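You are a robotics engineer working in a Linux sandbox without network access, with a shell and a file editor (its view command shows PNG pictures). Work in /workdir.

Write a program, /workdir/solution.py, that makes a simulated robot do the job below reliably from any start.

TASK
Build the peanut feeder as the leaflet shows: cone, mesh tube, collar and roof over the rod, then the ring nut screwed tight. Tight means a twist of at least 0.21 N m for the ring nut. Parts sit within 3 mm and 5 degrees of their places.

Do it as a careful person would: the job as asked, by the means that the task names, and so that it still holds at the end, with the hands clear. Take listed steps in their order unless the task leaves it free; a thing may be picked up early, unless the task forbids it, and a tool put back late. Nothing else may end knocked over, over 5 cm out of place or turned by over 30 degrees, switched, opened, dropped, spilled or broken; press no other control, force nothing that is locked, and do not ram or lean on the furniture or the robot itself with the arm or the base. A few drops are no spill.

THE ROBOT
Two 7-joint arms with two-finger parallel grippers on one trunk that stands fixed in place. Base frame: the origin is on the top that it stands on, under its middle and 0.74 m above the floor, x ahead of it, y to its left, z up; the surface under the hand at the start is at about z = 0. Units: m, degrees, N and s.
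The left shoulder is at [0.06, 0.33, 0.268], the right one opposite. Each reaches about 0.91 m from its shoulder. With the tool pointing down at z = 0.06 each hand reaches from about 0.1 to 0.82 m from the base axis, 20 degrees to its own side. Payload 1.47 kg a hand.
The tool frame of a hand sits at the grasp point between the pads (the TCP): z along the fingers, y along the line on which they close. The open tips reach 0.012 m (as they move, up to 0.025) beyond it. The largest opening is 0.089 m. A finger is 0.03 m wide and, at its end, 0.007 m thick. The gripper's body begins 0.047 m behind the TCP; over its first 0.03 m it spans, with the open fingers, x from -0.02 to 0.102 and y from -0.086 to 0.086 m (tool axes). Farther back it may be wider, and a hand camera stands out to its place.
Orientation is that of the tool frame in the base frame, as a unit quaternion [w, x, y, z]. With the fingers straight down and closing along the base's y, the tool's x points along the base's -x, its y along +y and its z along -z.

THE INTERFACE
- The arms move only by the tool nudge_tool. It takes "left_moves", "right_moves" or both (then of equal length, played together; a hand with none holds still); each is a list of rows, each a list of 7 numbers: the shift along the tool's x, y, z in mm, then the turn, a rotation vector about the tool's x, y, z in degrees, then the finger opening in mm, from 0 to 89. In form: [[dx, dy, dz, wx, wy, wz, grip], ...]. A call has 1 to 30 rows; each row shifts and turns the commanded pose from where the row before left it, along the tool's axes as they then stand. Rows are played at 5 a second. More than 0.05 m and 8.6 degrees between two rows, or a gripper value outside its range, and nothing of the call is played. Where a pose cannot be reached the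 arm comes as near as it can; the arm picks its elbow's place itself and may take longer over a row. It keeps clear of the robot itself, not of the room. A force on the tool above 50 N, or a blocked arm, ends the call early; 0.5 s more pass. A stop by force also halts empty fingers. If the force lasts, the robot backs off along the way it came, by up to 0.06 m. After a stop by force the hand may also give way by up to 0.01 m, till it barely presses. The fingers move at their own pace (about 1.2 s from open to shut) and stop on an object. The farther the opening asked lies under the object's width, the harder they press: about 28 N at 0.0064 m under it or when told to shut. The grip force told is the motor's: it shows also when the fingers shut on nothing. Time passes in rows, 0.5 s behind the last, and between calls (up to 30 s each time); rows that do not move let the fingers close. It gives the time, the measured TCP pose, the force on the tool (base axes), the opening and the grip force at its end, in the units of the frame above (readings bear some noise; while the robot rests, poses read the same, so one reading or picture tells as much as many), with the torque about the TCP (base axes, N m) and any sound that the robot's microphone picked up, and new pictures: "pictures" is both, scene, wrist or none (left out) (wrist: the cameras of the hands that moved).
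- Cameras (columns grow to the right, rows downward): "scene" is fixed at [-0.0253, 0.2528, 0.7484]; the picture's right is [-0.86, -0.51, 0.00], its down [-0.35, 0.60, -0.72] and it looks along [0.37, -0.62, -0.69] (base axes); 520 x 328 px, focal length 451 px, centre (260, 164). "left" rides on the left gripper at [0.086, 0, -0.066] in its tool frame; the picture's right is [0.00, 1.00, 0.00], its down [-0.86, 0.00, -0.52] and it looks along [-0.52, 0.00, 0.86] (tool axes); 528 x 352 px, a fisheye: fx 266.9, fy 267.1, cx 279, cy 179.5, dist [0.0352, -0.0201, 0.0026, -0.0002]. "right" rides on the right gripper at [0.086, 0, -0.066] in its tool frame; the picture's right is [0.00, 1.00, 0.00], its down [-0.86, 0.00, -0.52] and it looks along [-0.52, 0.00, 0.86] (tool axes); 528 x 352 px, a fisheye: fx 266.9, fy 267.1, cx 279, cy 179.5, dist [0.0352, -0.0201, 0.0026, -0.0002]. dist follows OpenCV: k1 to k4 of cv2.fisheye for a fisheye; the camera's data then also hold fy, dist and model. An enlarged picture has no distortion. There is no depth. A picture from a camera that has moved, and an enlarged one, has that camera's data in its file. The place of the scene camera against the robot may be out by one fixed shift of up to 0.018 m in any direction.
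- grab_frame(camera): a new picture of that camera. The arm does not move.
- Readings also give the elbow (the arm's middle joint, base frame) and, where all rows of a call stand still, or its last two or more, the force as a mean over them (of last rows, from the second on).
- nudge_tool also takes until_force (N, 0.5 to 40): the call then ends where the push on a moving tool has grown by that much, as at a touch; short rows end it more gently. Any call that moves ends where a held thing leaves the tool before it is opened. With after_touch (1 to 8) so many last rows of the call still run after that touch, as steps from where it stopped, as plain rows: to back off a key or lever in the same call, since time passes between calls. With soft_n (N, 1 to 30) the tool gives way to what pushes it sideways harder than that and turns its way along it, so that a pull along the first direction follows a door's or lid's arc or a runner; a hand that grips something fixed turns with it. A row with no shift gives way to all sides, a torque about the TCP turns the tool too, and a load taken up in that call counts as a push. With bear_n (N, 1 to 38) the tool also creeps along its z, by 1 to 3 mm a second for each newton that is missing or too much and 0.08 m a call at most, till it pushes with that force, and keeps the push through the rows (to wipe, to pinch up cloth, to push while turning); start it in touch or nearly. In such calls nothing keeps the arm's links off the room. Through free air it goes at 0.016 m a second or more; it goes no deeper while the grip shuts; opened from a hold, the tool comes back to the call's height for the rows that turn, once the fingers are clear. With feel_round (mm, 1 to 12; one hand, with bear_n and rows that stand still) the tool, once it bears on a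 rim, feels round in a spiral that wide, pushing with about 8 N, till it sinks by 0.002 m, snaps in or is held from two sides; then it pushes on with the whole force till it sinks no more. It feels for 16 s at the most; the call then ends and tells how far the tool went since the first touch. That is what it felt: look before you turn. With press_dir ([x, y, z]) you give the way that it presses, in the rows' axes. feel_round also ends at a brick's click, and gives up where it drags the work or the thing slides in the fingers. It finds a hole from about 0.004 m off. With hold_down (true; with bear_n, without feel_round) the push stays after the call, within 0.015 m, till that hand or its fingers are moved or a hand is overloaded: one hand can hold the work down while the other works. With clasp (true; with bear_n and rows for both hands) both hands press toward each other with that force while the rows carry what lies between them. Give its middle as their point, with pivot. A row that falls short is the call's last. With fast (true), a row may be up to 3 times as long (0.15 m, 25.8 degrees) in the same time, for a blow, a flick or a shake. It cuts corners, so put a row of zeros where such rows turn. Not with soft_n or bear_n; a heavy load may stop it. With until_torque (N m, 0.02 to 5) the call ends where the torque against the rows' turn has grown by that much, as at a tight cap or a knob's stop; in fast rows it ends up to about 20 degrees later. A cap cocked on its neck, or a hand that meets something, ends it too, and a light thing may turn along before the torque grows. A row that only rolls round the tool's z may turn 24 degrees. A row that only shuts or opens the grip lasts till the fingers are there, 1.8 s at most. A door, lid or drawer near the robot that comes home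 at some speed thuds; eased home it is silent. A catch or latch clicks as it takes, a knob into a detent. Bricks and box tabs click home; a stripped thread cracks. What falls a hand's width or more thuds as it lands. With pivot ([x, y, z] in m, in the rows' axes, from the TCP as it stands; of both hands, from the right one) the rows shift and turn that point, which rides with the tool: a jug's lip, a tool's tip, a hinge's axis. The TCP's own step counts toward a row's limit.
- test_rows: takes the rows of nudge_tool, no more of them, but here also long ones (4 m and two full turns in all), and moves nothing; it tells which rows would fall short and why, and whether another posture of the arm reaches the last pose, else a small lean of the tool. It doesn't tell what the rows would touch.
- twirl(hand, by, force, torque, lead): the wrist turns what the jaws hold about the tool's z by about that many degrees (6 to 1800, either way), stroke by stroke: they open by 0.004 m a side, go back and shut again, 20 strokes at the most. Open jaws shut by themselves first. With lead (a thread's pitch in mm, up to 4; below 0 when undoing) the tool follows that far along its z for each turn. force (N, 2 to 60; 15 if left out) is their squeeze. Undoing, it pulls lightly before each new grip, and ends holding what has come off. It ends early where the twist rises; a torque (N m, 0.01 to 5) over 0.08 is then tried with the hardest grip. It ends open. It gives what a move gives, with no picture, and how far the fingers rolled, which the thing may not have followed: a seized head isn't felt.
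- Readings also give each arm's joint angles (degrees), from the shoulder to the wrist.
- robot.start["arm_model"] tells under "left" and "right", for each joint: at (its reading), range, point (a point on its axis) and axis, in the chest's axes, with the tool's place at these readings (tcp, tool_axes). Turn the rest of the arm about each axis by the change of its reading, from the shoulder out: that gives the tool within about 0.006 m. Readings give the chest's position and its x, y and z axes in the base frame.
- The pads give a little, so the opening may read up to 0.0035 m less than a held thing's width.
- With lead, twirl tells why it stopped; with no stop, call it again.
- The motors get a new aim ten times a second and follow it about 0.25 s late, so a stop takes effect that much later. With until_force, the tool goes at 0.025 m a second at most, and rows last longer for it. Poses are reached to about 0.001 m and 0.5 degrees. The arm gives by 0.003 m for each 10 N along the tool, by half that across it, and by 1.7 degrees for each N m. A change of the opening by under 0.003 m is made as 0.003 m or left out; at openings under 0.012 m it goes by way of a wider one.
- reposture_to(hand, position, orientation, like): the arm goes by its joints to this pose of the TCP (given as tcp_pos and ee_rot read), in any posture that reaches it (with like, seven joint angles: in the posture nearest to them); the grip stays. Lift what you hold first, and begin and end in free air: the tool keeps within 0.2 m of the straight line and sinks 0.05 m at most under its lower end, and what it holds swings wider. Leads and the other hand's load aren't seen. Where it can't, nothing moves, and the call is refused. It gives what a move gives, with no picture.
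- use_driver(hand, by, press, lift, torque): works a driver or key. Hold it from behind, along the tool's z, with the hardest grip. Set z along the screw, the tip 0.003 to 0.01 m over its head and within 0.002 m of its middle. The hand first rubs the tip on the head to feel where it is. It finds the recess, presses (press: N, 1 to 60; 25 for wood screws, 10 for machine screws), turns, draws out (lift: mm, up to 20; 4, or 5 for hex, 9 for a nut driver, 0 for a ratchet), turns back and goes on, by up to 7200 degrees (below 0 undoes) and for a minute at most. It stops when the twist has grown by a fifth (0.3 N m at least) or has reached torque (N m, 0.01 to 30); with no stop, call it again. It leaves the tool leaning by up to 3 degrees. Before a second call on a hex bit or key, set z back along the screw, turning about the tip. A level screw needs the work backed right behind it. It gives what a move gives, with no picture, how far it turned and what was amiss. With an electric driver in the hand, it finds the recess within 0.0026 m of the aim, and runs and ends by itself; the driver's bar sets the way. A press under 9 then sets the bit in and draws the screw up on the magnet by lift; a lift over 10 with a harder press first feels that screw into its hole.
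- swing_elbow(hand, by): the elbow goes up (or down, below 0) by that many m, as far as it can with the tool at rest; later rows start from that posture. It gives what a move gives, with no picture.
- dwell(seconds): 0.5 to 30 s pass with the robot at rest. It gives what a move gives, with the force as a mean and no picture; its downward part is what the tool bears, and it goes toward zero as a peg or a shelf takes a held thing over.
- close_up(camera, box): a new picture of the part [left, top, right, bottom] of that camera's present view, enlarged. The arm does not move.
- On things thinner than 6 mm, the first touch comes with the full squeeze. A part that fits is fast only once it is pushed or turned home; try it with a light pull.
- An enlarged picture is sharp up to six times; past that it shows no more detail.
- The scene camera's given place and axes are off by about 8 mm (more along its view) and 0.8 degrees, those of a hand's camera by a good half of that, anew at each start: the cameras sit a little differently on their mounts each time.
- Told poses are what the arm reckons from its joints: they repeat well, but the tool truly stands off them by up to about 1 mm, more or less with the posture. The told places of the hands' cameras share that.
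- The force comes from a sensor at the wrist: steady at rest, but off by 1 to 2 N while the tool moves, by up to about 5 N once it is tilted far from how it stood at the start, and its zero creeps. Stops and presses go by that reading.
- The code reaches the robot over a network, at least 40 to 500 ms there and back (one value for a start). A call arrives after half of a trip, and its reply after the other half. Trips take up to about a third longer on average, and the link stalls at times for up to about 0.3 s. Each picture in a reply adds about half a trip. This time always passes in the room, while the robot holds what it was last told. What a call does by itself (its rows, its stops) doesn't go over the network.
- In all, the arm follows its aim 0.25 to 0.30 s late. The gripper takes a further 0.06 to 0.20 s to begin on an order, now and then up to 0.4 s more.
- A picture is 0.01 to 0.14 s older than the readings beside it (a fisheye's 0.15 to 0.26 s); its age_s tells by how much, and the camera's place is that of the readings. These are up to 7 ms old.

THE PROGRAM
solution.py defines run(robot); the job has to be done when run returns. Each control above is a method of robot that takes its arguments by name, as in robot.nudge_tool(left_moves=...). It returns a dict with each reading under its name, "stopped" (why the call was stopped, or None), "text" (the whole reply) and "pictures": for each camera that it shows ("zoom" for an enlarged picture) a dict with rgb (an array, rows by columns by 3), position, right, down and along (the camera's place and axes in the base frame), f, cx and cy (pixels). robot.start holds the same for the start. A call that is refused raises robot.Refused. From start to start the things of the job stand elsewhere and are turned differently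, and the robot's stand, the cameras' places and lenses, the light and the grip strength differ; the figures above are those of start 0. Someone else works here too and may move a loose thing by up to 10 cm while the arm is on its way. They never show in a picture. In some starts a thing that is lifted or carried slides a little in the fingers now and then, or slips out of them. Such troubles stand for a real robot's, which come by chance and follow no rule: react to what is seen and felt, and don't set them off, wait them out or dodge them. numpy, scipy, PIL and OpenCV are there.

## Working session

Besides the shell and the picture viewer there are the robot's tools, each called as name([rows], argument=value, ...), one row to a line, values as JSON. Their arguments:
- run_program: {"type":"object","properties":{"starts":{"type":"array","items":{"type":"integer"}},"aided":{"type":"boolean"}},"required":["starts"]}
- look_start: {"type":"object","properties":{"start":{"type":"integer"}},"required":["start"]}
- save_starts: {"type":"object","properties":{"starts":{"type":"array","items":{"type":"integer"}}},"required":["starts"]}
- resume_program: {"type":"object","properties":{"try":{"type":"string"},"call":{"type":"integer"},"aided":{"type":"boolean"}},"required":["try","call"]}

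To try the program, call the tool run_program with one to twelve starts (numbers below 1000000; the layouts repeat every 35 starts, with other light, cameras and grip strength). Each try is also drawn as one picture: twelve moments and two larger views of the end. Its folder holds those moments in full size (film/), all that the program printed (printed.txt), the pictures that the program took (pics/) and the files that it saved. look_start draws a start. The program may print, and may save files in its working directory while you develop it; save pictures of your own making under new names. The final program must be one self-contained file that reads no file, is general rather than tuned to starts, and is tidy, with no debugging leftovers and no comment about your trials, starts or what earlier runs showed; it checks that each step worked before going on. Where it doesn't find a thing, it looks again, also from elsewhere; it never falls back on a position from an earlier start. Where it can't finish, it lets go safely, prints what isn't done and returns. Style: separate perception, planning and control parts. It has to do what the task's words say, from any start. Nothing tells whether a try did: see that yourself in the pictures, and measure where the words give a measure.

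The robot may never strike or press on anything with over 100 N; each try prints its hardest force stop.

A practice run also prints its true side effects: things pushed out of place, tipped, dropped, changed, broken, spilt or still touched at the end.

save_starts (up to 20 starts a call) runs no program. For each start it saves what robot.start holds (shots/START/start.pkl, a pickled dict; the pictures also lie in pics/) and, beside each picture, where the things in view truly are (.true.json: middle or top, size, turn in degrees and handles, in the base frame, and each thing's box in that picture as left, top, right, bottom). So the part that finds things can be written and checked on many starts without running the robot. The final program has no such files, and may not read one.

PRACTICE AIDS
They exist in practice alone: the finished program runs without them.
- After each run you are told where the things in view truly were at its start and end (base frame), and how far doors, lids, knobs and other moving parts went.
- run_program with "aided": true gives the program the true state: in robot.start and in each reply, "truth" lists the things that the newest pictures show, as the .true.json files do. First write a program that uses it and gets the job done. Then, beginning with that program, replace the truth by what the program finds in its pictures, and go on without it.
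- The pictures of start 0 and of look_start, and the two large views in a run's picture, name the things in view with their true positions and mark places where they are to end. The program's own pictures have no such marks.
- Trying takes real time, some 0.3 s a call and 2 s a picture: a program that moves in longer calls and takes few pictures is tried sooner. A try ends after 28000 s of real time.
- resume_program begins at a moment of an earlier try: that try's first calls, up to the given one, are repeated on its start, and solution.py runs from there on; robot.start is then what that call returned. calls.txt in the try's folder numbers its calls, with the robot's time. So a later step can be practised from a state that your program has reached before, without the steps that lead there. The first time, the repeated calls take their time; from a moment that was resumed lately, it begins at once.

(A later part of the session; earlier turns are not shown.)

```bash
cd /workdir && cat src/50_arm* src/55_room*
```

```text
# ----------------------------------------------------------------------------------------------
# Planning: the arm
#
# A pose is [x, y, z, yaw, lean, bank]: the grasp point, the side on which the camera stands, how
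# far the hand leans over to that side, and how far the line on which the fingers close is tipped.
# ----------------------------------------------------------------------------------------------

def tool_axes(poses):
    yaw, lean, bank = np.moveaxis(np.radians(poses)[..., -3:, None], -2, 0)
    side = np.concatenate([np.cos(yaw), np.sin(yaw), 0 * yaw], axis=-1)
    closing = np.cos(bank) * np.cross(side, UP) - np.sin(bank) * UP
    down = np.cross(side, closing)
    return np.stack([np.cos(lean) * side + np.sin(lean) * down, closing, np.cos(lean) * down - np.sin(lean) * side], axis=-1)


def tool_frame(pose):
    return Frame(np.array(pose[:3]), tool_axes(pose))


def lean_and_bank(up):
    """The hand's angles at which a direction, given in tool axes, points up."""
    return np.degrees([np.arctan2(-up[0], -up[2]), np.arctan2(-up[1], np.hypot(up[0], up[2]))])


def pose_with(tool_point, at, yaw, lean, bank=0.0):
    """The pose(s) in which a point given in tool axes lies at `at`."""
    angles = np.stack(np.broadcast_arrays(yaw, lean, bank), axis=-1)
    p = at - (tool_axes(angles) @ np.asarray(tool_point)[..., None])[..., 0]
    return np.concatenate(np.broadcast_arrays(p, angles), axis=-1)


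def raised(pose, by):
    return pose + np.multiply.outer(by, [0, 0, 1, 0, 0, 0])


def yawed(pose, by):
    return pose + np.multiply.outer(by, [0, 0, 0, 1, 0, 0])


def drawn_back(pose, by):
    """The pose(s) moved back along the fingers."""
    back = np.array(pose, float)
    back[..., :3] -= by * tool_axes(back)[..., 2]
    return back


# Each link as a chain of points with a radius: the right arm with all joints at zero, from its foot.
LINKS = [
    (1, 0.050, [(0, 0, 0.268), (0, 0.08, 0.268)]),
    (2, 0.045, [(0, 0.08, 0.3), (0, 0.08, 0.37), (0, 0, 0.39), (0, 0, 0.47)]),
    (3, 0.048, [(0, 0, 0.47), (0.0525, 0, 0.561)]),
    (4, 0.045, [(0.0525, 0, 0.561), (0.0525, -0.085, 0.561), (-0.025, -0.085, 0.65), (-0.025, 0, 0.66),
                (-0.025, 0, 0.74)]),
    (5, 0.034, [(-0.025, 0, 0.74), (-0.025, -0.075, 0.82), (-0.025, -0.075, 0.9035)]),
    (6, 0.044, [(-0.025, -0.06, 0.9035), (-0.025, 0, 0.9035), (-0.101, 0, 0.88), (-0.101, 0, 0.98)]),
]


class ArmModel:
    """Kinematics of one arm, for many postures at once (joint angles in radians)."""

    def __init__(self, start, side):
        model, chest = start["arm_model"][side], np.array(start["chest position"])
        self.limits = np.radians(model["range"])
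        self.points, self.axes = model["point"] + chest, unit(np.array(model["axis"], float))
        self.tool = Frame(model["tcp"] + chest, Rotation.from_matrix(np.transpose(model["tool_axes"])).as_matrix())
        R, t = (a[0] for a in self.links(-np.radians([model["at"]])))
        self.points = np.einsum("jab,jb->ja", R[:7], self.points) + t[:7]
        self.axes = np.einsum("jab,jb->ja", R[:7], self.axes)
        self.tool = Frame(t[7], R[7]) @ self.tool
        self.foot = self.points[0] * [1, 1, 0]
        self.shoulder_height = self.points[1, 2]
        spheres = [(link, radius, *p) for link, radius, chain in LINKS for a, b in zip(chain, chain[1:])
                   for p in np.linspace(a, b, int(np.linalg.norm(np.subtract(a, b)) / 0.04) + 2)]
        spheres = np.unique(np.round(spheres, 4), axis=0)
        self.sphere_links, self.sphere_radii = spheres[:, 0].astype(int), spheres[:, 1]
        self.sphere_middles = spheres[:, 2:] + self.foot

    def links(self, q):
        """Rotation and shift of each link from where it is with all joints at zero."""
        R, t = [np.tile(np.eye(3), (len(q), 1, 1))], [np.zeros((len(q), 3))]
        for point, axis, angle in zip(self.points, self.axes, q.T):
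            K = np.cross(np.eye(3), axis)
            joint = np.eye(3) + np.multiply.outer(np.sin(angle), K) + np.multiply.outer(1 - np.cos(angle), K @ K)
            t.append(t[-1] + (R[-1] @ (point - joint @ point)[..., None])[..., 0])
            R.append(R[-1] @ joint)
        return np.stack(R, axis=1), np.stack(t, axis=1)

    def follow(self, q, poses, rounds=3, elbow=None):
        """The least joint motion that takes the tool to the poses, and by how much it falls short.

        With `elbow`, the elbow is also put that far to the left of the plane of shoulder and wrist.
        """
        wanted = tool_axes(poses)
        for _ in range(rounds):
            R, t = self.links(q)
            p = R[:, 7] @ self.tool.p + t[:, 7]
            twist = 0.5 * np.cross(R[:, 7] @ self.tool.R, wanted, axis=1).sum(axis=2)
            error = np.hstack([poses[:, :3] - p, twist])
            short = np.linalg.norm(error * [1, 1, 1, 0.2, 0.2, 0.2], axis=1)
            axes = np.einsum("njab,jb->nja", R[:, :7], self.axes)
            joints = np.einsum("njab,jb->nja", R[:, :7], self.points) + t[:, :7]
            Jt = np.concatenate([np.cross(axes, p[:, None] - joints), axes], axis=2)
            if elbow is not None:
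                left = unit(np.cross(UP, joints[:, 5] - self.foot))
                slope = np.einsum("nja,na->nj", np.cross(axes, joints[:, 3:4] - joints), left) * (np.arange(7) < 3)
                Jt = np.concatenate([Jt, slope[..., None]], axis=2)
                error = np.column_stack([error, elbow - self.elbow_offset(q)])
            step = Jt @ np.linalg.solve(Jt.transpose(0, 2, 1) @ Jt + 2e-5 * np.eye(error.shape[1]), error[..., None])
            q = q + np.clip(step[..., 0], -0.4, 0.4)
        return q, short

    def elbow_offset(self, q):
        R, t = self.links(q)
        elbow, wrist = (R[:, j] @ self.points[j] + t[:, j] - self.foot for j in (3, 5))
        return np.sum(elbow * unit(np.cross(UP, wrist)), axis=1)

    def swivels(self, q, poses, elbow):
        """Postures on the way from `q` to those with the same poses and the elbow at another offset."""
        for offset in np.linspace(self.elbow_offset(q), elbow, 9)[1:]:
            q = self.follow(q, poses, elbow=offset)[0]
            yield q

    def at_rest(self, azimuth):
        """Postures with the elbow up and the hand pointing down, and their poses."""
        q = np.tile(np.radians([0, -10, 0, 120, 0, 70, 0]), (len(azimuth), 1))
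        q[:, 0] = np.radians(azimuth)
        R, t = self.links(q)
        return q, np.column_stack([R[:, 7] @ self.tool.p + t[:, 7], np.outer(azimuth, [1, 0, 0])])

    def joint_room(self, q):
        """Degrees left to the nearest joint limit."""
        return np.degrees(np.minimum(q - self.limits[:, 0], self.limits[:, 1] - q).min(axis=1))

    def spheres(self, q):
        R, t = self.links(q)
        return np.einsum("nsab,sb->nsa", R[:, self.sphere_links], self.sphere_middles) + t[:, self.sphere_links]

    def polar(self, poses):
        out = np.array(poses, float)
        offset = out[..., :3] - self.foot
        out[..., 0], out[..., 1] = np.hypot(offset[..., 0], offset[..., 1]), bearing(offset)
        return out

    def cartesian(self, polar):
        out = np.array(polar, float)
        angle = np.radians(polar[..., 1])
        out[..., 0] = self.foot[0] + polar[..., 0] * np.cos(angle)
        out[..., 1] = self.foot[1] + polar[..., 0] * np.sin(angle)
        return out

    def between(self, a, b, share):
        """Poses on the way from `a` to `b` that swings round the arm's foot."""
        return self.cartesian((1 - share) * self.polar(a) + share * self.polar(b))


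# ----------------------------------------------------------------------------------------------
# Planning: what is in the way
# ----------------------------------------------------------------------------------------------

LEFT_PARKED = np.array([0.35, 0.33, 0.36, 200.0, 0.0, 0.0])
ELBOW_OFFSETS = (0.0, 0.1, -0.1, 0.2, -0.2, 0.27)
TIGHT, BLOCKED = 3.0, 100.0


def segment_distance(points, a, b):
    a, b = np.asarray(a, float), np.asarray(b, float)
    share = np.clip((points - a) @ (b - a) / ((b - a) @ (b - a)), 0, 1)
    return np.linalg.norm(points - a - share[..., None] * (b - a), axis=-1)


def cylinder_distance(points, foot, radius, height):
    out = np.hypot(points[..., 0] - foot[0], points[..., 1] - foot[1]) - radius
    above = points[..., 2] - height
    return np.hypot(np.maximum(out, 0), np.maximum(above, 0)) + np.minimum(np.maximum(out, above), 0)


@dataclass
class Room:
    """What is known of the surroundings.

    `places` holds the dish and the loose parts; `stack` lists what rides on the dish, with heights.
    The parts in `upset` may have fallen, so they may lie anywhere and in any way.
    """
    right_wall: float
    front_wall: float
    leaflets: list = field(default_factory=list)
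    bare: np.ndarray = None
    places: dict = field(default_factory=dict)
    stack: list = field(default_factory=lambda: [(DISH, 0.0), (ROD, 0.0)])
    last_seen: dict = field(default_factory=dict)
    upset: set = field(default_factory=set)

    def lose(self, shape, place=None):
        """Forget a thing's place, but keep it, or else the given one, as the first at which to search."""
        place = self.places.pop(shape, place)
        if place:
            self.last_seen[shape] = place.outer(shape.middle) * [1, 1, 0]

    def layers(self, shape):
        return self.stack if shape is DISH else [(shape, 0.0)]

    def bodies(self, without=None):
        return [(layer, place @ Frame(height * UP)) for shape, place in self.places.items() if shape is not without
                for layer, height in self.layers(shape)]

    def furniture_distance(self, points):
        x, y = points[..., 0], points[..., 1]
        door_frame = 0.04 * ramp(x, 0.0, -0.06)
        camera_pole = segment_distance(points, (-0.01, 0, 0), (-0.2, 0, 0.7)) - 0.06
        left_arm = segment_distance(points, (0.0, 0.36, 0.4), LEFT_PARKED[:3] + 0.1 * UP) - 0.14
        return np.min([y - self.right_wall - door_frame, self.front_wall - x, camera_pole, left_arm]
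                      + [leaflet.distance(points) for leaflet in self.leaflets], axis=0)

    def parts_distance(self, points, shapes):
        """Distance to the nearest of these things, up to 0.08."""
        distance = np.full(points.shape[:-1], 0.08)
        for shape in set(shapes) & set(self.places):
            for layer, height in self.layers(shape):
                local = self.places[shape].inner(points) - height * UP
                near = np.linalg.norm(local - layer.middle, axis=-1) < layer.reach + 0.08
                distance[near] = np.minimum(distance[near], layer.distance(local[near]))
        return distance

    def spots_for(self, shape):
        """Points of the table where a part may be; only one that has fallen may lie on another."""
        spots = GRID[(GRID[..., 0] > -0.06) & (GRID[..., 1] < 0.25)]
        spots = spots[(spots[:, 0] < self.front_wall) & (spots[:, 1] > self.right_wall)]
        for other, place in self.places.items():
            if other is not shape and shape not in self.upset:
                gap = np.linalg.norm((spots - place.outer(other.middle))[:, :2], axis=1)
                spots = spots[gap > 0.8 * max(other.radius, shape.radius)]
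        return spots

    def clearings(self, foot, near, radius):
        """A few points of bare table, each with a cost: best are roomy ones, close by and in easy reach of the arm."""
        space = cv2.distanceTransform(self.bare.astype(np.uint8), cv2.DIST_L2, 3)[::3, ::3].ravel() * CELL
        spots = GRID[::3, ::3].reshape(-1, 3)
        space = np.min([space, self.parts_distance(spots + 0.01 * UP, self.places),
                        self.furniture_distance(spots) - 0.06], axis=0)
        costs = 200 * np.maximum(min(radius + 0.04, 0.08) - space, 0) + 3 * np.linalg.norm((spots - near)[:, :2], axis=1)
        costs += 30 * np.maximum(np.abs(np.linalg.norm(spots - foot, axis=1) - 0.31) - 0.07, 0)
        for _ in range(4):
            best = np.argmin(costs)
            yield spots[best], costs[best]
            costs[np.linalg.norm(spots - spots[best], axis=1) < 0.06] = np.inf


@dataclass
class Load:
    """What the hand is like on a stretch: its opening, and what it holds and where (in tool axes)."""
    opening: float
    shape: Shape = None
    seat: Frame = None

    def spheres(self):
        if self.shape is None:
            return np.zeros((0, 4))
        size = min(self.shape.radius, self.shape.height / 2)
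        middles = [(self.shape.radius - size) * heading(angle) + z * UP for angle in range(0, 360, 45)
                   for z in np.linspace(size, self.shape.height - size, 3)]
        middles = self.seat.outer(np.unique(np.round(middles, 4), axis=0))
        return np.column_stack([middles, np.full(len(middles), 1.15 * size)])

    @property
    def upright(self):
        """The hand's lean and bank at which the held part stands upright."""
        return lean_and_bank(self.seat.R[:, 2])

    def depth(self, poses):
        """How far hand and load reach down below the grasp point."""
        spheres = np.vstack([hand_spheres(self.opening), self.spheres()])
        return (spheres[:, 3] - tool_axes(poses)[..., 2, :] @ spheres[:, :3].T).max(axis=-1)


class Planner:
    """Chooses ways for the whole arm by playing many candidates on its model."""

    def __init__(self, arm, room):
        self.arm, self.room = arm, room

    def passing_height(self, load, poses):
        """The height of the grasp point at which hand and load pass above the feeder."""
        top = max(height + shape.height for shape, height in self.room.stack)
        return top + load.depth(poses) + (0.025 if load.shape else 0.012)

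    def slacks(self, q, poses, load, touching=()):
        """For each posture, the room to spare on several counts (below 0: too tight).

        The pads and the load may meet the things in `touching`.
        """
        arm, room = self.arm, self.room
        local = np.vstack([hand_spheres(load.opening), load.spheres()])
        hand = np.einsum("nab,sb->nsa", tool_axes(poses), local[:, :3]) + poses[:, None, :3]
        links = arm.spheres(q)
        outer, inner = arm.sphere_links >= 5, arm.sphere_links <= 2
        front = np.concatenate([hand, links[:, outer]], axis=1)
        radii = np.concatenate([local[:, 3], arm.sphere_radii[outer]])
        body = np.ones(len(radii), bool)
        body[:PAD_SPHERES] = body[len(local) - len(load.spheres()):len(local)] = False
        column = np.minimum(cylinder_distance(front, arm.foot, 0.048, arm.shoulder_height),
                            cylinder_distance(front, arm.foot, 0.066, 0.012))
        upper_arm = np.linalg.norm(front[:, PAD_SPHERES:, None] - links[:, None, inner], axis=-1)
        upper_arm -= radii[PAD_SPHERES:, None] + arm.sphere_radii[inner]
        return {
            "arm and furniture": (room.furniture_distance(links) - arm.sphere_radii).min(axis=1) - 0.01,
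            "hand and furniture": (room.furniture_distance(hand) - local[:, 3]).min(axis=1) - 0.005,
            "hand and parts": 2 * ((room.parts_distance(front, set(room.places) - set(touching)) - radii).min(axis=1) - 0.003),
            "hand and its work": 8 * (room.parts_distance(front[:, body], touching) - radii[body]).min(axis=1),
            "hand and table": 3 * ((front[:, body, 2] - radii[body]).min(axis=1) - 0.002),
            "hand and column": (column - radii).min(axis=1) - 0.005,
            "hand and upper arm": upper_arm.min(axis=(1, 2)),
            "joints": 0.003 * (arm.joint_room(q) - 3),
        }

    def least_slack(self, q, poses, load, touching=(), grace=0.0):
        return np.min(np.array(list(self.slacks(q, poses, load, touching).values())) + grace, axis=0)

    def play(self, q, ways, load, touching=(), grace=0.0):
        """Follow ways (candidate, corner, pose) from `q`: the end postures and the least slack on each."""
        q = np.array(np.broadcast_to(q, (len(ways), 7)))
        least = np.ones(len(ways))
        for a, b in zip(ways.transpose(1, 0, 2), ways.transpose(1, 0, 2)[1:]):
            size = np.abs(self.arm.polar(b) - self.arm.polar(a)) / [0.05, 15, 0.05, 18, 15, 15]
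            steps = np.maximum(np.ceil(size.max(axis=1)), 1)
            for step in range(1, int(steps.max()) + 1):
                i = np.flatnonzero((step <= steps) & (least > -0.03))
                if len(i):
                    poses = self.arm.between(a[i], b[i], step / steps[i, None])
                    q[i], short = self.arm.follow(q[i], poses)
                    slack = self.least_slack(q[i], poses, load, touching, grace)
                    least[i] = np.minimum(least[i], np.where(short < 0.004, slack, -1.0))
        return q, least

    def rate(self, stretches, load, touching=()):
        """The cost of each stretch of corners; if all are tight, other elbow places are tried."""
        first = self.arm.polar(stretches[:, 0])
        stretches = np.concatenate([stretches[:, :1], stretches], axis=1)
        stretches[..., 3] -= (first[:, 3] - first[:, 1] - wrap(first[:, 3] - first[:, 1]))[:, None]
        q, rest = self.arm.at_rest(first[:, 1])
        for share in np.linspace(0, 1, 9)[1:]:
            q, _ = self.arm.follow(q, self.arm.between(rest, stretches[:, 0], share), rounds=2)
        costs = tightness(self.play(q, stretches, load, touching)[1])
        for elbow in ELBOW_OFFSETS if costs.min() > TIGHT else ():
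            swivelled = self.arm.follow(q, stretches[:, 0], rounds=8, elbow=elbow)[0]
            costs = np.minimum(costs, 1 + tightness(self.play(swivelled, stretches, load, touching)[1]))
        return costs

    def ways(self, start, goal, load):
        """Candidate corners from `start` to `goal` that pass above everything on the table."""
        a, b = self.arm.polar(start), self.arm.polar(goal)
        b[3] = b[1] + wrap(b[3] - b[1])
        yaws = [b[3]] if abs(b[3] - b[1]) < 150 else [b[3], b[3] - 360 * np.sign(b[3] - b[1])]
        heights = self.passing_height(load, np.linspace(a, b, 5))
        for yaw, radius, extra, timing in itertools.product(yaws, (None, 0.24, 0.32, 0.4), (0.0, 0.08), (0, 1, 2)):
            b[3] = yaw
            first, second = a.copy(), b.copy()
            if timing == 1:
                first[3:] = a[1] + b[3] - b[1], *b[4:]
            if timing == 2:
                second[3:] = b[1] + a[3] - a[1], *a[4:]
            for corner in (first, second):
                corner[0] = radius or corner[0]
                corner[2] = max(corner[2], heights.max() + extra)
            yield self.arm.cartesian(np.array([a, raised(a, max(heights[0] - a[2], 0)), first, second, b]))

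    def route(self, q, start, stretches, costs, load, touching=()):
        """The best safe route to the beginning of one of the stretches.

        Returns postures that first swing the elbow (often none), the corners, and the stretch's number.
        Where the arm already stands too tight, a route may be as tight, but no worse.
        """
        grace = np.maximum(0.004 - np.array(list(self.slacks(q[None], start[None], load).values())), 0)
        options = [(way, yawed(stretches[i], way[-1, 3] - stretches[i, 0, 3]), i)
                   for i in np.argsort(costs)[:6] for way in self.ways(start, stretches[i, 0], load)]
        ways, stretches, numbers = map(np.array, zip(*options))
        change = np.abs(np.diff(ways, axis=1))
        seconds = np.maximum(np.linalg.norm(change[..., :3], axis=-1) / 0.17, np.linalg.norm(change[..., 3:], axis=-1) / 35)
        best = BLOCKED, None
        for elbow in (None, *ELBOW_OFFSETS):
            swing, extra = [], 0.0
            if elbow is not None:
                swing = np.vstack(list(self.arm.swivels(q[None], start[None], elbow)))
                extra = 1 + tightness(self.least_slack(swing, np.tile(start, (len(swing), 1)), load, grace=grace).min())
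            if extra < BLOCKED:
                arrived, on_way = self.play(swing[-1] if len(swing) else q, ways, load, grace=grace)
                tight = tightness(on_way) + 0.5 * tightness(self.play(arrived, stretches, load, touching)[1])
                total = costs[numbers] + tight + extra + 0.05 * seconds.sum(axis=1)
                i = np.argmin(total)
                if total[i] < best[0]:
                    best = total[i], (swing, ways[i, 1:], numbers[i])
                if tight[i] < TIGHT and total[i] < costs.min() + 2 * TIGHT:
                    break
        if best[1] is None:
            raise NoWay("no safe way for the arm")
        return best[1]

    def climbed(self, poses, load, slant=1.0):
        """The poses taken up to passing height, `slant` times as slantwise as the fingers point, or as is wise."""
        height = np.maximum(self.passing_height(load, poses) - poses[..., 2], 0.01)[..., None]
        back = -tool_axes(poses)[..., 2]
        aside = slant * back[..., :2] / np.maximum(back[..., 2:], 0.75)
        return poses + height * np.concatenate([aside, np.broadcast_to([1, 0, 0, 0], (*aside.shape[:-1], 4))], axis=-1)

    def way_up(self, q, start, load):
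        """Corners that take the hand from the table to passing height: straight up, or along the fingers."""
        clear = raised(start, 0.02) if load.shape else drawn_back(start, 0.03)
        ways = np.array([[clear, self.climbed(clear, load, slant)] for slant in (0, 0.5, 1)])
        q = self.arm.follow(q[None], clear[None])[0]
        return ways[np.argmin(tightness(self.play(q, ways, load)[1]) + [0, 0.2, 0.4])]


def tightness(slack):
    """The cost of having little room to spare."""
    return 4 * ramp(slack, 0.04, 0.0) ** 2 + (slack <= 0) * (3 - slack) * BLOCKED
```

```bash
cd /workdir && cat src/60_grips* src/70_hand* src/75_eyes*
```

```text
# ----------------------------------------------------------------------------------------------
# Planning: how to take a part and bring it to the rod
# ----------------------------------------------------------------------------------------------

YAWS = np.arange(-180.0, 180.0, 15.0)
LAST_STRETCH = 0.05
RELEASE = 0.016
CLEAR_OF_RING = 0.04
STROKE = 90.0
DETOUR = 12.0


@dataclass
class Grip:
    """The fingers on one of a part's handles, with the hand at a yaw and a lean."""
    part: Part
    handle: Handle
    yaw: float
    lean: float

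    @property
    def opening(self):
        return self.handle.width + (0.013 if self.part is NUT else 0.02)

    @property
    def fit_for_rod(self):
        return self.handle is self.part.handles[0]

    def caught(self, opening):
        """Whether fingers that have shut to this opening hold the handle."""
        width = self.handle.width
        return abs(opening - width + 0.0005) < (0.7 * width if self.handle.kind == "anywhere" else min(0.003, 0.6 * width))

    def angles(self, place):
        """The hand's angles, squared up to the part where that matters."""
        if self.handle.kind == "anywhere" or self.part is not NUT and on_end(place):
            return self.yaw, self.lean, 0.0
        facing = bearing(place.R[:, 0 if self.part is NUT else 2])
        return self.yaw + wrap(facing - self.yaw, 45), self.lean, 0.0

    def seatings(self, place):
        """Poses for the shut fingers, and how well the handle lies on the pads in each.

        That is below 0 where the fingers would meet the table or the rest of the part.
        """
        handle, tip, angles = self.handle, finger_reach(self.handle.width), self.angles(place)
        contacts = place.outer(np.outer(np.linspace(*handle.span, 5), UP))
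        if handle.kind == "anywhere":
            contacts[:, 2] = 0.006
        across, depth = np.meshgrid(np.arange(-0.016, 0.0161, 0.001), np.arange(0, 0.0145, 0.0005))
        poses = pose_with(np.column_stack([across.ravel(), 0 * across.ravel(), tip - depth.ravel()]), contacts[2], *angles)
        R = tool_axes(angles)
        edges = [(x, 0) for x in np.linspace(-1, 1, 13)] + [(x, back) for x in (-1, 1) for back in (0.004, 0.01, 0.018)]
        outline = poses[:, None, :3] + np.array([(PAD_HALF_WIDTH * x, handle.width / 2 + 0.001, tip - back) for x, back in edges]) @ R.T
        clear = outline[..., 2].min(axis=1) > 0.0004
        if handle.kind == "across":
            clear &= self.part.distance(place.inner(outline)).min(axis=1) > 0.0009
        local = (contacts - poses[:, None, :3]) @ R
        margins = np.minimum(0.6 * (PAD_HALF_WIDTH - np.abs(local[..., 0])), tip - local[..., 2])
        return poses, np.where(clear, np.sqrt(np.clip(margins / 0.009, 0, 1)).mean(axis=1) - np.abs(across.ravel()) - depth.ravel(), -1)

    def pose(self, place):
        poses, firmness = self.seatings(place)
        return poses[np.argmax(firmness)]

    def firmness(self, place):
        return self.seatings(place)[1].max()

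    def squared(self, seat):
        """The part's place in tool axes once the pads have pushed its handle into line."""
        if self.handle.kind != "across":
            return seat
        axis, held_at = unit(seat.R[:, 2] * [1, 0, 1]), self.handle.span.mean() * UP
        R = turn(np.degrees(np.cross(seat.R[:, 2], axis))) @ seat.R
        return Frame(seat.outer(held_at) * [1, 0, 1] - R @ held_at, R)


class Pinch(Grip):
    """The fingers on both faces of an overturned roof, at the highest point of its rim."""

    def seatings(self, place):
        (r1, z1), (r0, z0) = self.part.profile[1:3]
        spoke = unit((place.R.T @ heading(self.yaw + 90) if on_end(place) else place.R[2]) * [1, 1, 0])
        rim, outward = place.outer(r1 * spoke + z1 / 2 * UP), place.R @ ((r1 - r0) * spoke + (z1 - z0) * UP)
        yaw = self.yaw + wrap(bearing(outward) + 90 - self.yaw, 90)
        bank = np.clip(np.degrees(np.arctan2(outward @ heading(yaw - 90), outward[2])), -45, 45)
        return pose_with([0, 0, finger_reach(0) - 0.016], rim, yaw, 0.0, bank)[None], np.array([0.5])


def on_end(place):
    return abs(place.R[2, 2]) > 0.9


def possible_grips(part, place):
    """Families of grips; in each the part sits alike in the hand."""
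    standing, facing = place.tilt < 45, bearing(place.R[:, 0 if part is NUT else 2])
    leans = (-30, -15, 0, 10, 20, 28, 35, 42, 50) if standing else (-60, -52, -45, -35, -25, -15, -8, 0, 8, 15, 25, 35, 45)
    families = []
    for handle in part.handles[:1] if standing else part.handles:
        kind, own_leans = (Pinch, [0]) if handle.kind == "shell" else (Grip, leans)
        if handle.kind == "anywhere" or part is not NUT and on_end(place):
            families += [[kind(part, handle, yaw, lean) for yaw in YAWS] for lean in own_leans]
        else:
            first = facing + 90 * (handle.kind == "shell" or part is NUT)
            families += [[kind(part, handle, yaw, lean)] for yaw in (first, first + 180) for lean in own_leans]
    return families


def descents(planner, load, at, yaws, lean, bank):
    """Stretches that bring the held part's foot straight down to a point."""
    poses = pose_with(load.seat.p, at, yaws, lean, bank)
    return np.stack([planner.climbed(raised(poses, 0.015), load, slant=0), poses], axis=1)


def threadings(planner, load):
    """Stretches that bring the held part upright down the rod to its seat, and their costs."""
    seat = planner.room.places[DISH].outer(load.shape.seat * UP)
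    stretches = descents(planner, load, seat, YAWS, *load.upright)
    opened = Load(load.shape.handles[0].width + RELEASE, load.shape, load.seat)
    return stretches, planner.rate(stretches, opened, [DISH])


def turnings(load, grip):
    """The hand's leans and banks for laying a part down, with a cost for not laying it as it usually rests."""
    angles = np.array([(0, 0, a) if isinstance(grip, Pinch) else (0, a, 0) for a in range(-70, 71, 5)], float)
    ups = tool_axes(angles)[:, 2] @ load.seat.R
    usual = load.shape.lying(load.shape.rests[0], 0).R[2]
    costs = np.degrees(np.arccos(np.clip(np.maximum(ups @ usual, ups @ (usual * [1, -1, 1])), -1, 1))) / 12
    return angles[:, 1:], costs + (np.abs(angles).max(axis=1) / 50) ** 2


def grip_choices(planner, part):
    """Grips on a part with their approaches and costs; those that do not reach the rod cost `DETOUR` more."""
    place, choices = planner.room.places[part], []
    for family in possible_grips(part, place):
        grip, firmness = family[0], family[0].firmness(place)
        if min((cost for *_, cost in choices), default=np.inf) < DETOUR * (not grip.fit_for_rod) + 6 * (grip.handle.kind == "anywhere"):
            break
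        if firmness < 0.25:
            continue
        poses, hand = np.array([grip.pose(place) for grip in family]), Load(grip.opening)
        near = drawn_back(poses, LAST_STRETCH)
        stretches = np.stack([planner.climbed(near, hand), near, poses], axis=1)
        costs = planner.rate(stretches, hand, [part]) + 8 * max(0.7 - firmness, 0)
        load = Load(grip.opening, part, tool_frame(poses[0]).inverse() @ place)
        onward = DETOUR + turnings(load, grip)[1].min() + 4 * (grip.handle.kind == "anywhere")
        if costs.min() < BLOCKED and grip.fit_for_rod:
            onward = min(threadings(planner, load)[1].min(), onward)
        if place.tilt < 45:
            costs += abs(grip.lean - part.lean) / 12
        elif grip.fit_for_rod:
            costs += abs(abs(grip.lean) - part.lean) / 10 + 2 * (load.upright[0] > 0)
        choices += zip(family, stretches, costs + onward)
    if not choices:
        raise NoWay(f"the fingers find no hold on the {part.name}")
    grips, stretches, costs = zip(*choices)
    return grips, np.array(stretches), np.array(costs)


def layings(planner, load, grip, near):
    """Stretches that set the held part down in a clearing, turned so that it is easy to take again."""
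    shape, (tilts, tilt_costs) = load.shape, turnings(load, grip)
    stretches, costs = [], []
    for (clearing, cost), k in itertools.product(planner.room.clearings(planner.arm.foot, near, shape.reach),
                                                 np.argsort(tilt_costs)[:7:2]):
        rest = Frame(np.zeros(3), tool_axes([0, *tilts[k]]) @ load.seat.R)
        foot = -(rest.R @ shape.middle) * [1, 1, 0] - (shape.skin() @ rest.R[2]).min() * UP
        stretches.append(descents(planner, load, clearing + np.array([turn(yaw * UP) @ foot for yaw in YAWS]), YAWS, *tilts[k]))
        astray = wrap(bearing(rest.R[:, 2]) + YAWS - bearing(clearing - planner.arm.foot))
        costs.append(cost + tilt_costs[k] + (not on_end(rest)) * np.abs(astray) / 30)
    stretches = np.concatenate(stretches)
    stretches = np.concatenate([stretches, drawn_back(stretches[:, 1:], 0.03)], axis=1)
    return stretches, np.concatenate(costs) + planner.rate(stretches, load)


def screwing_pose(feeder, yaw, foot_height):
    """The hand above the nut, its fingertips just clear of the nut's body."""
    return pose_with([0, 0, finger_reach(0.005)], feeder.outer((foot_height + NUT.profile[-1, 1] + 0.002) * UP), yaw, 0.0)


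def strokes(planner):
    """Stretches that come down over the nut and turn through one stroke, and their costs."""
    poses = screwing_pose(planner.room.places[DISH], YAWS, NUT.seat)
    stretches = np.stack([raised(poses, 0.06), poses, yawed(poses, -STROKE)], axis=1)
    return stretches, planner.rate(stretches, Load(CLEAR_OF_RING), [DISH])


def viewpoints(planner, camera, load, point, yaw, lean, distance, above_axis):
    """Poses that show a point `above_axis` degrees up in the picture; they cost more the less they are as wished."""
    turns, leans, nearer = np.array(list(itertools.product(
        range(-180, 180, 20), (0, -12, 12, -25, 25, -45), (0, 0.06, -0.05, -0.1)))).T
    ray = turn([above_axis, 0, 0])[:, 2]
    poses = pose_with(camera.outer(np.outer(distance - nearer, ray)), point, yaw + turns, lean + leans)
    high = poses[:, 2] > planner.passing_height(load, poses)
    cramped = ramp(planner.arm.polar(poses)[:, 0], 0.18, 0.05) + ramp(poses[:, 0] - planner.arm.foot[0], 0.02, -0.1)
    costs = np.abs(turns) / 50 + np.abs(leans) / 15 + np.abs(nearer) * 8 + 3 * cramped
    return poses[high, None], costs[high] + planner.rate(poses[high, None], load)


# ----------------------------------------------------------------------------------------------
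# Control
# ----------------------------------------------------------------------------------------------

IDLE_OPENING = 0.014
PRESS = 25.0
TIGHT_TWIST = 0.32


class Hand:
    """One arm's readings and moves."""

    def __init__(self, robot, side, arm):
        self.robot, self.side, self.arm = robot, side, arm
        self.pose = np.array([0, 0, 0, -180.0 if side == "right" else 180.0, 0, 0])
        self.note(robot.start)
        self.asked_opening = min(self.opening, 0.089)
        self.held = None

    @property
    def load(self):
        return self.held or Load(self.asked_opening)

    def note(self, reply):
        def read(name):
            return np.array(reply[f"{self.side}_{name}"], float)

        self.reply = reply
        self.frame = Frame(read("tcp_pos"), Rotation.from_quat(np.roll(read("ee_rot"), -1)).as_matrix())
        yaw = self.pose[3] + wrap(bearing(self.frame.R[:, 1]) + 90 - self.pose[3])
        self.pose = np.array([*self.frame.p, yaw, *lean_and_bank(self.frame.R[2])])
        self.q = np.radians(read("joint angles"))
        self.force, self.torque = read("contact_force"), read("ft_torque")
        self.opening = float(read("grip_width"))
        return reply["stopped"]

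    def rows(self, poses):
        rows, last = [], self.frame
        for frame in map(tool_frame, poses):
            step = last.inverse() @ frame
            spin = Rotation.from_matrix(step.R).as_rotvec(degrees=True)
            rows.append([*(1000 * step.p).tolist(), *spin.tolist(), 1000 * float(self.asked_opening)])
            last = frame
        return rows

    def send(self, rows, **options):
        return self.note(self.robot.nudge_tool(**{f"{self.side}_moves": rows}, **options))

    def follow(self, poses, **options):
        """Go through the poses; returns why the arm stopped early, or None."""
        for first in range(0, len(poses), 30):
            some = poses[first:first + 30]
            rows = self.rows(some)
            self.pose[3] = some[len(some) // 2][3]
            stopped = self.send(rows, **options)
            if stopped:
                return stopped
        return None

    def steps(self, corners, shift=0.035, spin=7.0):
        """Poses from here through the corners, swinging round the arm's foot."""
        poses = [self.pose]
        for corner in corners:
            fine = self.arm.between(poses[-1], corner, np.linspace(0, 1, 21)[:, None])
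            change = np.abs(np.diff(fine, axis=0)).max(axis=0) * 20
            count = int(max(np.linalg.norm(change[:3]) / shift, np.linalg.norm(change[3:]) / spin)) + 1
            poses += list(self.arm.between(poses[-1], corner, np.arange(1, count + 1)[:, None] / count))
        return poses[1:]

    def line(self, pose, shift=0.03, **options):
        """Go straight to a pose nearby."""
        change = pose - self.pose
        change[3] = wrap(change[3])
        count = int(max(np.linalg.norm(change[:3]) / shift, np.linalg.norm(change[3:]) / 7.0)) + 1
        return self.follow(np.linspace(self.pose, self.pose + change, count + 1)[1:], **options)

    def is_at(self, pose, within=0.004):
        return np.linalg.norm((pose - self.pose)[:3]) < within and np.abs(wrap((pose - self.pose)[3:])).max() < 2

    def roll(self, angle, step, shift=(0, 0, 0), **options):
        """Turn about the fingers' direction, clockwise seen from behind."""
        count = max(int(np.ceil(abs(angle) / step)), 2)
        rows = np.tile([0, 0, 0, 0, 0, angle / count, 1000 * self.asked_opening], (count, 1))
        rows[0, :3] = 1000 * np.asarray(shift) @ self.frame.R
        return self.send(rows.tolist(), **options)

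    def swing_through(self, postures):
        """Go through postures that share the present pose; returns why the arm did not, or None."""
        position, orientation = (self.reply[f"{self.side}_{name}"] for name in ("tcp_pos", "ee_rot"))
        for k, q in enumerate(postures, 1):
            if np.degrees(np.abs(q - self.q).max()) > (12 if k < len(postures) else 4):
                try:
                    self.note(self.robot.reposture_to(hand=self.side, position=position, orientation=orientation,
                                                      like=np.degrees(q).tolist()))
                except self.robot.Refused as refusal:
                    return str(refusal)
        return None

    def set_fingers(self, opening):
        self.asked_opening = opening
        self.send([[0.0] * 6 + [1000 * float(opening)]])


class Eyes:
    """The hand's camera: takes pictures and keeps the correction of its mount."""

    def __init__(self, robot, hand):
        self.robot, self.hand = robot, hand
        data = robot.start["pictures"][hand.side]
        self.wood = wood_colour(data["rgb"])
        self.mount = Frame(np.zeros(3))
        self.certainty = np.diag(np.repeat([0.006, np.radians(0.8)], 3) ** -2.0)
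        self.first = self.develop(data)
        self.told_in_hand = hand.frame.inverse() @ self.first.told

    def develop(self, data):
        picture = Picture(data, self.mount, self.wood)
        margin = 0.0006 + 2 * np.sqrt(np.linalg.inv(self.certainty).diagonal()[:3].max())
        for box in finger_boxes(self.hand.opening, min(margin, 0.007)):
            picture.cover(self.hand.frame.outer(box))
        return picture

    @property
    def in_hand(self):
        return self.told_in_hand @ self.mount

    def picture(self):
        return self.develop(self.robot.grab_frame(camera=self.hand.side)["pictures"][self.hand.side])

    def close_up(self, bodies, margin):
        """An enlarged picture that takes in the bodies, given as (shape, place)."""
        lens = self.first.lens
        points = np.vstack([place.outer(shape.skin(margin)) for shape, place in bodies])
        uv = np.clip(lens.project((self.hand.frame @ self.in_hand).inner(points)), 0, lens.size)
        size = np.clip(np.ptp(uv, axis=0).max(), 60, lens.size.min())
        corner = np.clip((uv.min(axis=0) + uv.max(axis=0) - size) / 2, 0, lens.size - size)
        reply = self.robot.close_up(camera=self.hand.side, box=[int(v) for v in (*corner, *(corner + size))])
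        return self.develop(reply["pictures"]["zoom"])

    def fit(self, things, pictures, reach, obstacles=(), shifts=()):
        return Fit(things, pictures, self.mount, self.certainty, obstacles).run(reach, shifts)
```

```bash
cd /workdir && cat src/77_scout* src/80_moves*
```

```text
class Scout:
    """Keeps the room's record of the parts up to date, from where the hand stands."""
    GOOD_MATCH = 0.4

    def __init__(self, eyes, room):
        self.eyes, self.hand, self.room = eyes, eyes.hand, room
        self.close_ups = {}

    def held(self):
        load = self.hand.held
        return [(load.shape, self.hand.frame @ load.seat)] if load else []

    def standing(self, shape, place, doubt):
        """A thing on the table, free to slide and turn, and to tip if it may have fallen."""
        if shape in self.room.upset:
            return Thing([(shape, -shape.height / 2)], place @ Frame(shape.middle), (doubt, doubt, 0.001, 4, 4, 12))
        turns = (1, 1, 15) if shape is NUT else (0.3, 0.3, 0.01)
        return Thing(self.room.layers(shape), place, (doubt, doubt, 0.0007, *turns),
                     measured=(DISH, ROD, ROOF) if shape is DISH else None)

    def confirm(self, shape, place, doubt=0.006, anyhow=False):
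        """Measure a thing in a close-up, if it is about at `place`, turned as there or `anyhow`."""
        picture = self.eyes.close_up(self.standing(shape, place, doubt).bodies(), doubt + (0.016 if anyhow else 0.004))
        places = tumbled(picture, shape, place.outer(shape.middle)) if anyhow else [place]
        others = self.room.bodies(without=shape) + self.held()
        thing = max((self.standing(shape, place, doubt) for place in places),
                    key=lambda guess: self.eyes.fit([guess], [picture], doubt, others).score)
        place = thing.bodies()[0][1]
        found = thing.match > 0.3 and shows_mesh(picture, place) if shape is TUBE else thing.match > self.GOOD_MATCH
        if found:
            self.room.places[shape], self.close_ups[shape] = place, picture
        return found

    def check(self, shape, doubt=0.006):
        """Measure a thing whose place is known again, and return that."""
        if not self.confirm(shape, self.room.places[shape], doubt):
            self.room.lose(shape)
            raise Lost(f"the {shape.name} is not where it was")
        return self.room.places[shape]

    def look(self):
        """Take a picture, and find in it the parts that are missing or have been moved."""
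        picture = self.eyes.picture()
        for shape, place in self.held():
            picture.cover(place.outer(shape.skin(0.002)))
        away = [shape for shape, _ in self.room.stack[1:] + self.held()]
        for shape in (s for s in (DISH, CONE, COLLAR, ROOF, TUBE, NUT) if s not in away):
            layers, spots = self.room.layers(shape), self.room.spots_for(shape)
            known, upset = self.room.places.get(shape), shape in self.room.upset
            if known:
                if known.outer(shape.middle)[2] > shape.reach + 0.005:
                    continue
                gaps = np.linalg.norm(spots - known.outer(shape.middle) * [1, 1, 0], axis=1)
                if next(spot(picture, layers, spots[gaps < 0.012], [round(known.tilt)], upset), [0])[0] > 0.3:
                    continue
                spots = spots[(gaps > 0.012) & (gaps < 0.14)]
            for score, place in itertools.islice(spot(picture, layers, spots, shape.rests[:None if upset else 1], upset), 4):
                if score < (0.55 if known and shape is not TUBE else 0.4) or self.confirm(shape, place, anyhow=upset):
                    break
        return picture

    def calibrate(self, pictures, places):
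        """Correct the camera's mount from close-ups of the dish from several sides, and its place in each."""
        dish = Thing(self.room.stack, Frame(np.mean(places, axis=0) * [1, 1, 0]), (0.02, 0.02, 0.0003, 0.05, 0.05, 0.01))
        shifts = [dish.place.p - place + picture.camera.p - (picture.told @ self.eyes.mount).p
                  for picture, place in zip(pictures, places)]
        fit = self.eyes.fit([dish], pictures, 0.006, self.room.bodies(without=DISH), shifts)
        if dish.match < self.GOOD_MATCH:
            return False
        self.eyes.mount, self.eyes.certainty = fit.new_mount, fit.new_certainty
        for shape, picture in self.close_ups.items():
            old_camera, place = picture.camera, self.room.places[shape]
            new_camera = picture.told @ self.eyes.mount
            ray = new_camera.R @ old_camera.inner(place.p)
            thing = self.standing(shape, Frame(new_camera.p + ray * (place.p[2] - new_camera.p[2]) / ray[2], place.R), 0.004)
            self.eyes.fit([thing], [picture], 0.003)
            self.room.places[shape] = thing.place
        return True

    def measure_in_hand(self, picture):
        """The held part as a fitted thing; it may have slid or swung between the pads."""
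        load, frame = self.hand.held, self.hand.frame
        gripped = frame @ load.seat @ Frame(load.shape.hold * UP)
        sideways = 3 if load.shape is NUT else 1
        for drops, swings in (((0, 0.005, 0.01, 0.015), (-4, 4)), ((0, 0.006), range(-120, 121, 12))):
            guesses = [Thing([(load.shape, -load.shape.hold)], Frame(gripped.p - drop * UP, turn(swing * frame.R[:, 1]) @ gripped.R),
                             (0.003, 0.0005, 0.003, sideways, 4, sideways), frame.R)
                       for drop in drops for swing in swings]
            best = max(guesses, key=lambda guess: self.eyes.fit([guess], [picture], 0.006).score)
            if best.match > self.GOOD_MATCH:
                return best
        raise Trouble(f"the {load.shape.name} does not show in the hand as it should")

    def measure_over_rod(self):
        """Measure how the held part sits in the hand, and where the rod is."""
        load = self.hand.held
        picture = self.eyes.close_up(self.held(), 0.035)
        part, feeder = self.measure_in_hand(picture), self.standing(DISH, self.room.places[DISH], 0.001)
        self.eyes.fit([part, feeder], [picture], 0.003)
        load.seat = self.hand.frame.inverse() @ part.bodies()[0][1]
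        if feeder.match < 0.25:
            raise Trouble("the rod does not show where it should")
        self.room.places[DISH] = feeder.place

    def measure_on_feeder(self, part, height):
        """The place of a part that should be on the rod, or None if it does not show there."""
        feeder = self.standing(DISH, self.room.places[DISH], 0.004)
        feeder.layers = [layer for layer in feeder.layers if layer[0] is not part]
        seated, loose = [(part, feeder.place @ Frame(height * UP))], self.room.bodies(without=DISH)
        picture = self.eyes.close_up(seated + feeder.bodies(), 0.008)
        self.eyes.fit([feeder], [picture], 0.006, seated + loose)
        if feeder.match > self.GOOD_MATCH:
            self.room.places[DISH] = feeder.place
        top = Thing([(part, 0.0)], self.room.places[DISH] @ Frame(height * UP),
                    (0.004, 0.004, 0.0015, 2, 2, 15 if part is NUT else 0.01))
        if part is NUT:
            picture = self.eyes.close_up(top.bodies(), 0.01)
            top.place = best_turned(picture, part, top.place)
        self.eyes.fit([top], [picture], 0.005, feeder.bodies()[1:] + loose)
        return top.place if top.match > 0.3 else None


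class Mover:
    """The working hand's skills. Each checks its outcome and raises Trouble if that is wrong."""

    def __init__(self, hand, planner, scout):
        self.hand, self.planner, self.scout, self.room = hand, planner, scout, planner.room
        self.grip = None

    def check_hold(self):
        hand = self.hand
        if hand.held and hand.opening < max(hand.held.opening - 0.006, hand.held.opening / 2):
            raise Lost(f"the {self.release().name} slipped out of the fingers")

    def go(self, pose, **options):
        """A straight move in free air."""
        stopped = self.hand.line(pose, **options)
        self.check_hold()
        if stopped or not self.hand.is_at(pose):
            raise Trouble(f"the hand did not get through ({stopped or 'fell short'})")

    def at_rod(self, point):
        return DISH in self.room.places and np.linalg.norm((point - self.room.places[DISH].p)[:2]) < 0.03

    def rise(self):
        """Leave the table or the feeder upward."""
        hand = self.hand
        missing = self.planner.passing_height(hand.load, hand.pose) - hand.pose[2]
        if missing < 0.005:
            return
        if self.at_rod(hand.frame.outer(hand.held.seat.p if hand.held else [0, 0, 0.02])):
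            corners = [raised(hand.pose, missing)]
        else:
            corners = self.planner.way_up(hand.q, hand.pose, hand.load)
        hand.follow(hand.steps(corners, shift=0.02))
        self.check_hold()

    def travel(self, stretches, costs, touching=()):
        """Go to the beginning of the best stretch that can be reached, and return its number."""
        hand, costs = self.hand, costs.copy()
        for _ in range(3):
            self.rise()
            swing, corners, number = self.planner.route(hand.q, hand.pose, stretches, costs, hand.load, touching)
            stopped = hand.swing_through(swing) or hand.follow(hand.steps(corners))
            self.check_hold()
            if not stopped and hand.is_at(corners[-1]):
                return number
            costs[number] += DETOUR
        raise Trouble("the arm does not get where it should")

    def view(self, point, yaw, lean, distance, above_axis=20):
        """Put the camera where it sees a point, as nearly in the wished way as there is room for."""
        self.travel(*viewpoints(self.planner, self.scout.eyes.in_hand, self.hand.load, point, yaw, lean, distance, above_axis))

    def view_feeder(self, yaw, lean):
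        self.view(self.room.places[DISH].outer(self.room.stack[-1][1] / 2 * UP), yaw, lean, 0.33)

    def hover_over(self, part):
        """Go above a part, making sure that nothing has been moved meanwhile, and return the grip to use."""
        for _ in range(3):
            grips, stretches, costs = grip_choices(self.planner, part)
            self.rise()
            self.hand.asked_opening = grips[np.argmin(costs)].opening
            number = self.travel(stretches, costs, [part])
            before = dict(self.room.places)
            self.scout.look()
            if all(place is before.get(shape) for shape, place in self.room.places.items()):
                break
        return grips[number]

    def pick(self, part):
        """Take a part and lift it."""
        hand, grip = self.hand, self.hover_over(part)
        hand.asked_opening = grip.opening
        self.go(drawn_back(grip.pose(self.room.places[part]), LAST_STRETCH), until_force=10)
        place = self.scout.check(part)
        pose = grip.pose(place)
        self.go(drawn_back(pose, 0.03))
        self.room.upset.add(part)
        try:
            self.reach_in(pose, grip.handle.width)
        finally:
            self.room.lose(part)
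        hand.set_fingers(0)
        if not grip.caught(hand.opening):
            hand.set_fingers(grip.opening)
            raise Lost(f"the fingers missed the {part.name}")
        hand.held, self.grip = Load(hand.opening, part, grip.squared(hand.frame.inverse() @ place)), grip
        self.rise()

    def reach_in(self, pose, width):
        """Bring the open fingers to a grip's pose; where that is close to the table, feel for the table first."""
        hand = self.hand
        if tool_frame(pose).outer(fingertips(width))[:, 2].min() < 0.002:
            self.go(raised(pose, 0.004), shift=0.005, until_force=8)
            if hand.line(raised(pose, -0.006), shift=0.001, until_force=3):
                pose = raised(pose, hand.frame.outer(fingertips(hand.opening))[:, 2].min() - 0.0004)
        else:
            self.go(pose, shift=0.005, until_force=8)
        hand.line(pose)

    def lower(self, pose, careful, force):
        """Go straight down, slowly within the `careful` stretch at the end; returns whether it met something."""
        hand, stopped = self.hand, None
        if hand.pose[2] > pose[2] + careful + 0.002:
            stopped = hand.line(raised(pose, careful), shift=0.005, until_force=force)
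        stopped = stopped or hand.line(pose, shift=0.0015, until_force=force)
        self.check_hold()
        return bool(stopped)

    def release(self):
        """Open the fingers; returns the part that they held."""
        hand, load = self.hand, self.hand.held
        hand.set_fingers(min(hand.opening + RELEASE, 0.089))
        hand.held = None
        self.room.lose(load.shape, hand.frame @ load.seat)
        return load.shape

    def lay_aside(self):
        """Set the held part down in a clearing, as nearly as it usually rests as the hand can turn it."""
        stretches, costs = layings(self.planner, self.hand.held, self.grip, self.hand.frame.p)
        self.lower(raised(stretches[self.travel(stretches, costs), 1], -0.008), 0.02, 3)
        self.release()
        self.rise()

    def reaches_rod(self):
        return self.grip.fit_for_rod and threadings(self.planner, self.hand.held)[1].min() < DETOUR

    def thread(self):
        """Bring the held part down over the rod, and let go of it on its seat."""
        hand, part = self.hand, self.hand.held.shape
        stretches, costs = threadings(self.planner, hand.held)
        self.view_feeder(*(stretches[np.argmin(costs), 0, 3:5] if part is not NUT else (hand.pose[3], 0)))
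        self.scout.look()
        self.scout.check(DISH)
        self.travel(*threadings(self.planner, hand.held), [DISH])

        self.go(self.over_rod(ROD.height + 0.03))
        for aside in (0, 0.0015, -0.0015):
            upright = hand.held.upright
            self.scout.measure_over_rod()
            if np.abs(hand.held.upright - upright).max() > 10:
                raise Trouble(f"the {part.name} has swung round in the fingers")
            gap = self.lower_to_seat(aside)
            if abs(gap) < (0.002 if part is NUT else 0.003):
                self.release()
                return
            self.go(raised(hand.pose, 0.02))
        raise Trouble(f"the {part.name} stops {1000 * gap:+.1f} mm from its seat")

    def over_rod(self, height, aside=0.0):
        """The pose that holds the part upright with its foot at this height, on the rod's axis or a little aside."""
        hand, top = self.hand, self.room.places[DISH].outer(ROD.height * UP)
        foot = top + (height - ROD.height) * UP + aside * heading(hand.pose[3])
        return pose_with(hand.held.seat.p, foot, hand.pose[3], *hand.held.upright)

    def lower_to_seat(self, aside):
        """Line the held part up with the rod and lower it till it rests; returns how far above its seat that is."""
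        hand, part = self.hand, self.hand.held.shape
        start = self.over_rod(min(hand.frame.outer(hand.held.seat.p)[2], ROD.height + 0.006), aside)
        self.go(start)
        hand.line(start)
        force, end = 4 if part is NUT else 7, self.over_rod(part.seat - 0.005, aside)
        tip = self.over_rod(ROD.height - 0.012, aside)
        met = end[2] < tip[2] < start[2] and part is not TUBE and self.lower(tip, 0.02, force)
        if not met:
            self.lower(end, 0.024 if part is TUBE else 0.013, force)
        return hand.pose[2] - self.over_rod(part.seat)[2]

    def screw(self, ring):
        """Run the nut down in quarter turns and tighten it; returns the twist reached.

        The fingers take its ring by the faces and by the rim in turn; only the faces bear the last twist.
        """
        hand, base = self.hand, self.room.places[DISH].p[2]
        hand.asked_opening = CLEAR_OF_RING
        self.travel(*strokes(self.planner), [DISH])
        last = hand.pose[3] - STROKE
        yaw, snug = last + (bearing(ring.R[:, 0]) - last) % STROKE, False
        feeder, height = Frame(ring.p * [1, 1, 0] + base * UP), ring.p[2] - base
        self.go(screwing_pose(feeder, yaw, height + 0.04))
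        for _ in range(int(THREAD_LENGTH / THREAD_PITCH + 3) * 4):
            self.go(screwing_pose(feeder, yaw, height), shift=0.01, until_force=8)
            idle_force, idle_twist = hand.force, hand.torque[2]
            hand.set_fingers(0)
            by_faces = hand.opening < RING_WIDTH / 2
            if abs(hand.opening - (RING_THICKNESS if by_faces else RING_WIDTH)) > 0.003:
                hand.set_fingers(CLEAR_OF_RING)
                raise Trouble("the fingers missed the nut's ring")
            if not (by_faces and snug):
                stopped = hand.roll(yaw - last, 12, bear_n=5, **({"until_torque": 0.08} if by_faces else {}))
                snug |= bool(stopped) or hand.torque[2] - idle_twist > 0.07
            twist = self.tighten(last, idle_force, idle_twist) if by_faces and snug else 0.0
            hand.set_fingers(CLEAR_OF_RING)
            if twist >= TIGHT_TWIST:
                return twist
            height = max(height - (yaw - hand.pose[3]) / 360 * THREAD_PITCH, NUT.seat - THREAD_LENGTH)
            yaw = hand.pose[3]
            if yaw < last + 10:
                yaw += STROKE
                hand.roll(-STROKE, 23)
        raise Trouble("the nut does not get tight")

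    def tighten(self, last_yaw, idle_force, idle_twist):
        """Turn the nut while pressing on it, so that the dish cannot spin along; returns the twist reached.

        The hand gives way sideways, so as not to drag the feeder.
        """
        hand, press, twists, shifts = self.hand, PRESS, [0.0, 0.0], []

        def bear(force, angle=0.0):
            shifts.append(3e-4 * (hand.force - idle_force) * [1, 1, 0])
            hand.roll(angle, 2, shifts[-1], bear_n=force)

        for force in np.linspace(0, press, 6)[1:]:
            bear(force)
        while min(twists[-2:]) < TIGHT_TWIST and hand.pose[3] > last_yaw - 10 and len(twists) < 30:
            bear(press, 3 if twists[-1] < TIGHT_TWIST else 1)
            twists.append(hand.torque[2] - idle_twist)
            if twists[-1] > 0.15:
                press = min(press + 1.5, 36)
        for force in np.linspace(press, 1, 4)[1:]:
            hand.roll(0, 2, -np.sum(shifts, axis=0) / 3, bear_n=force)
        return min(twists[-2:])
```

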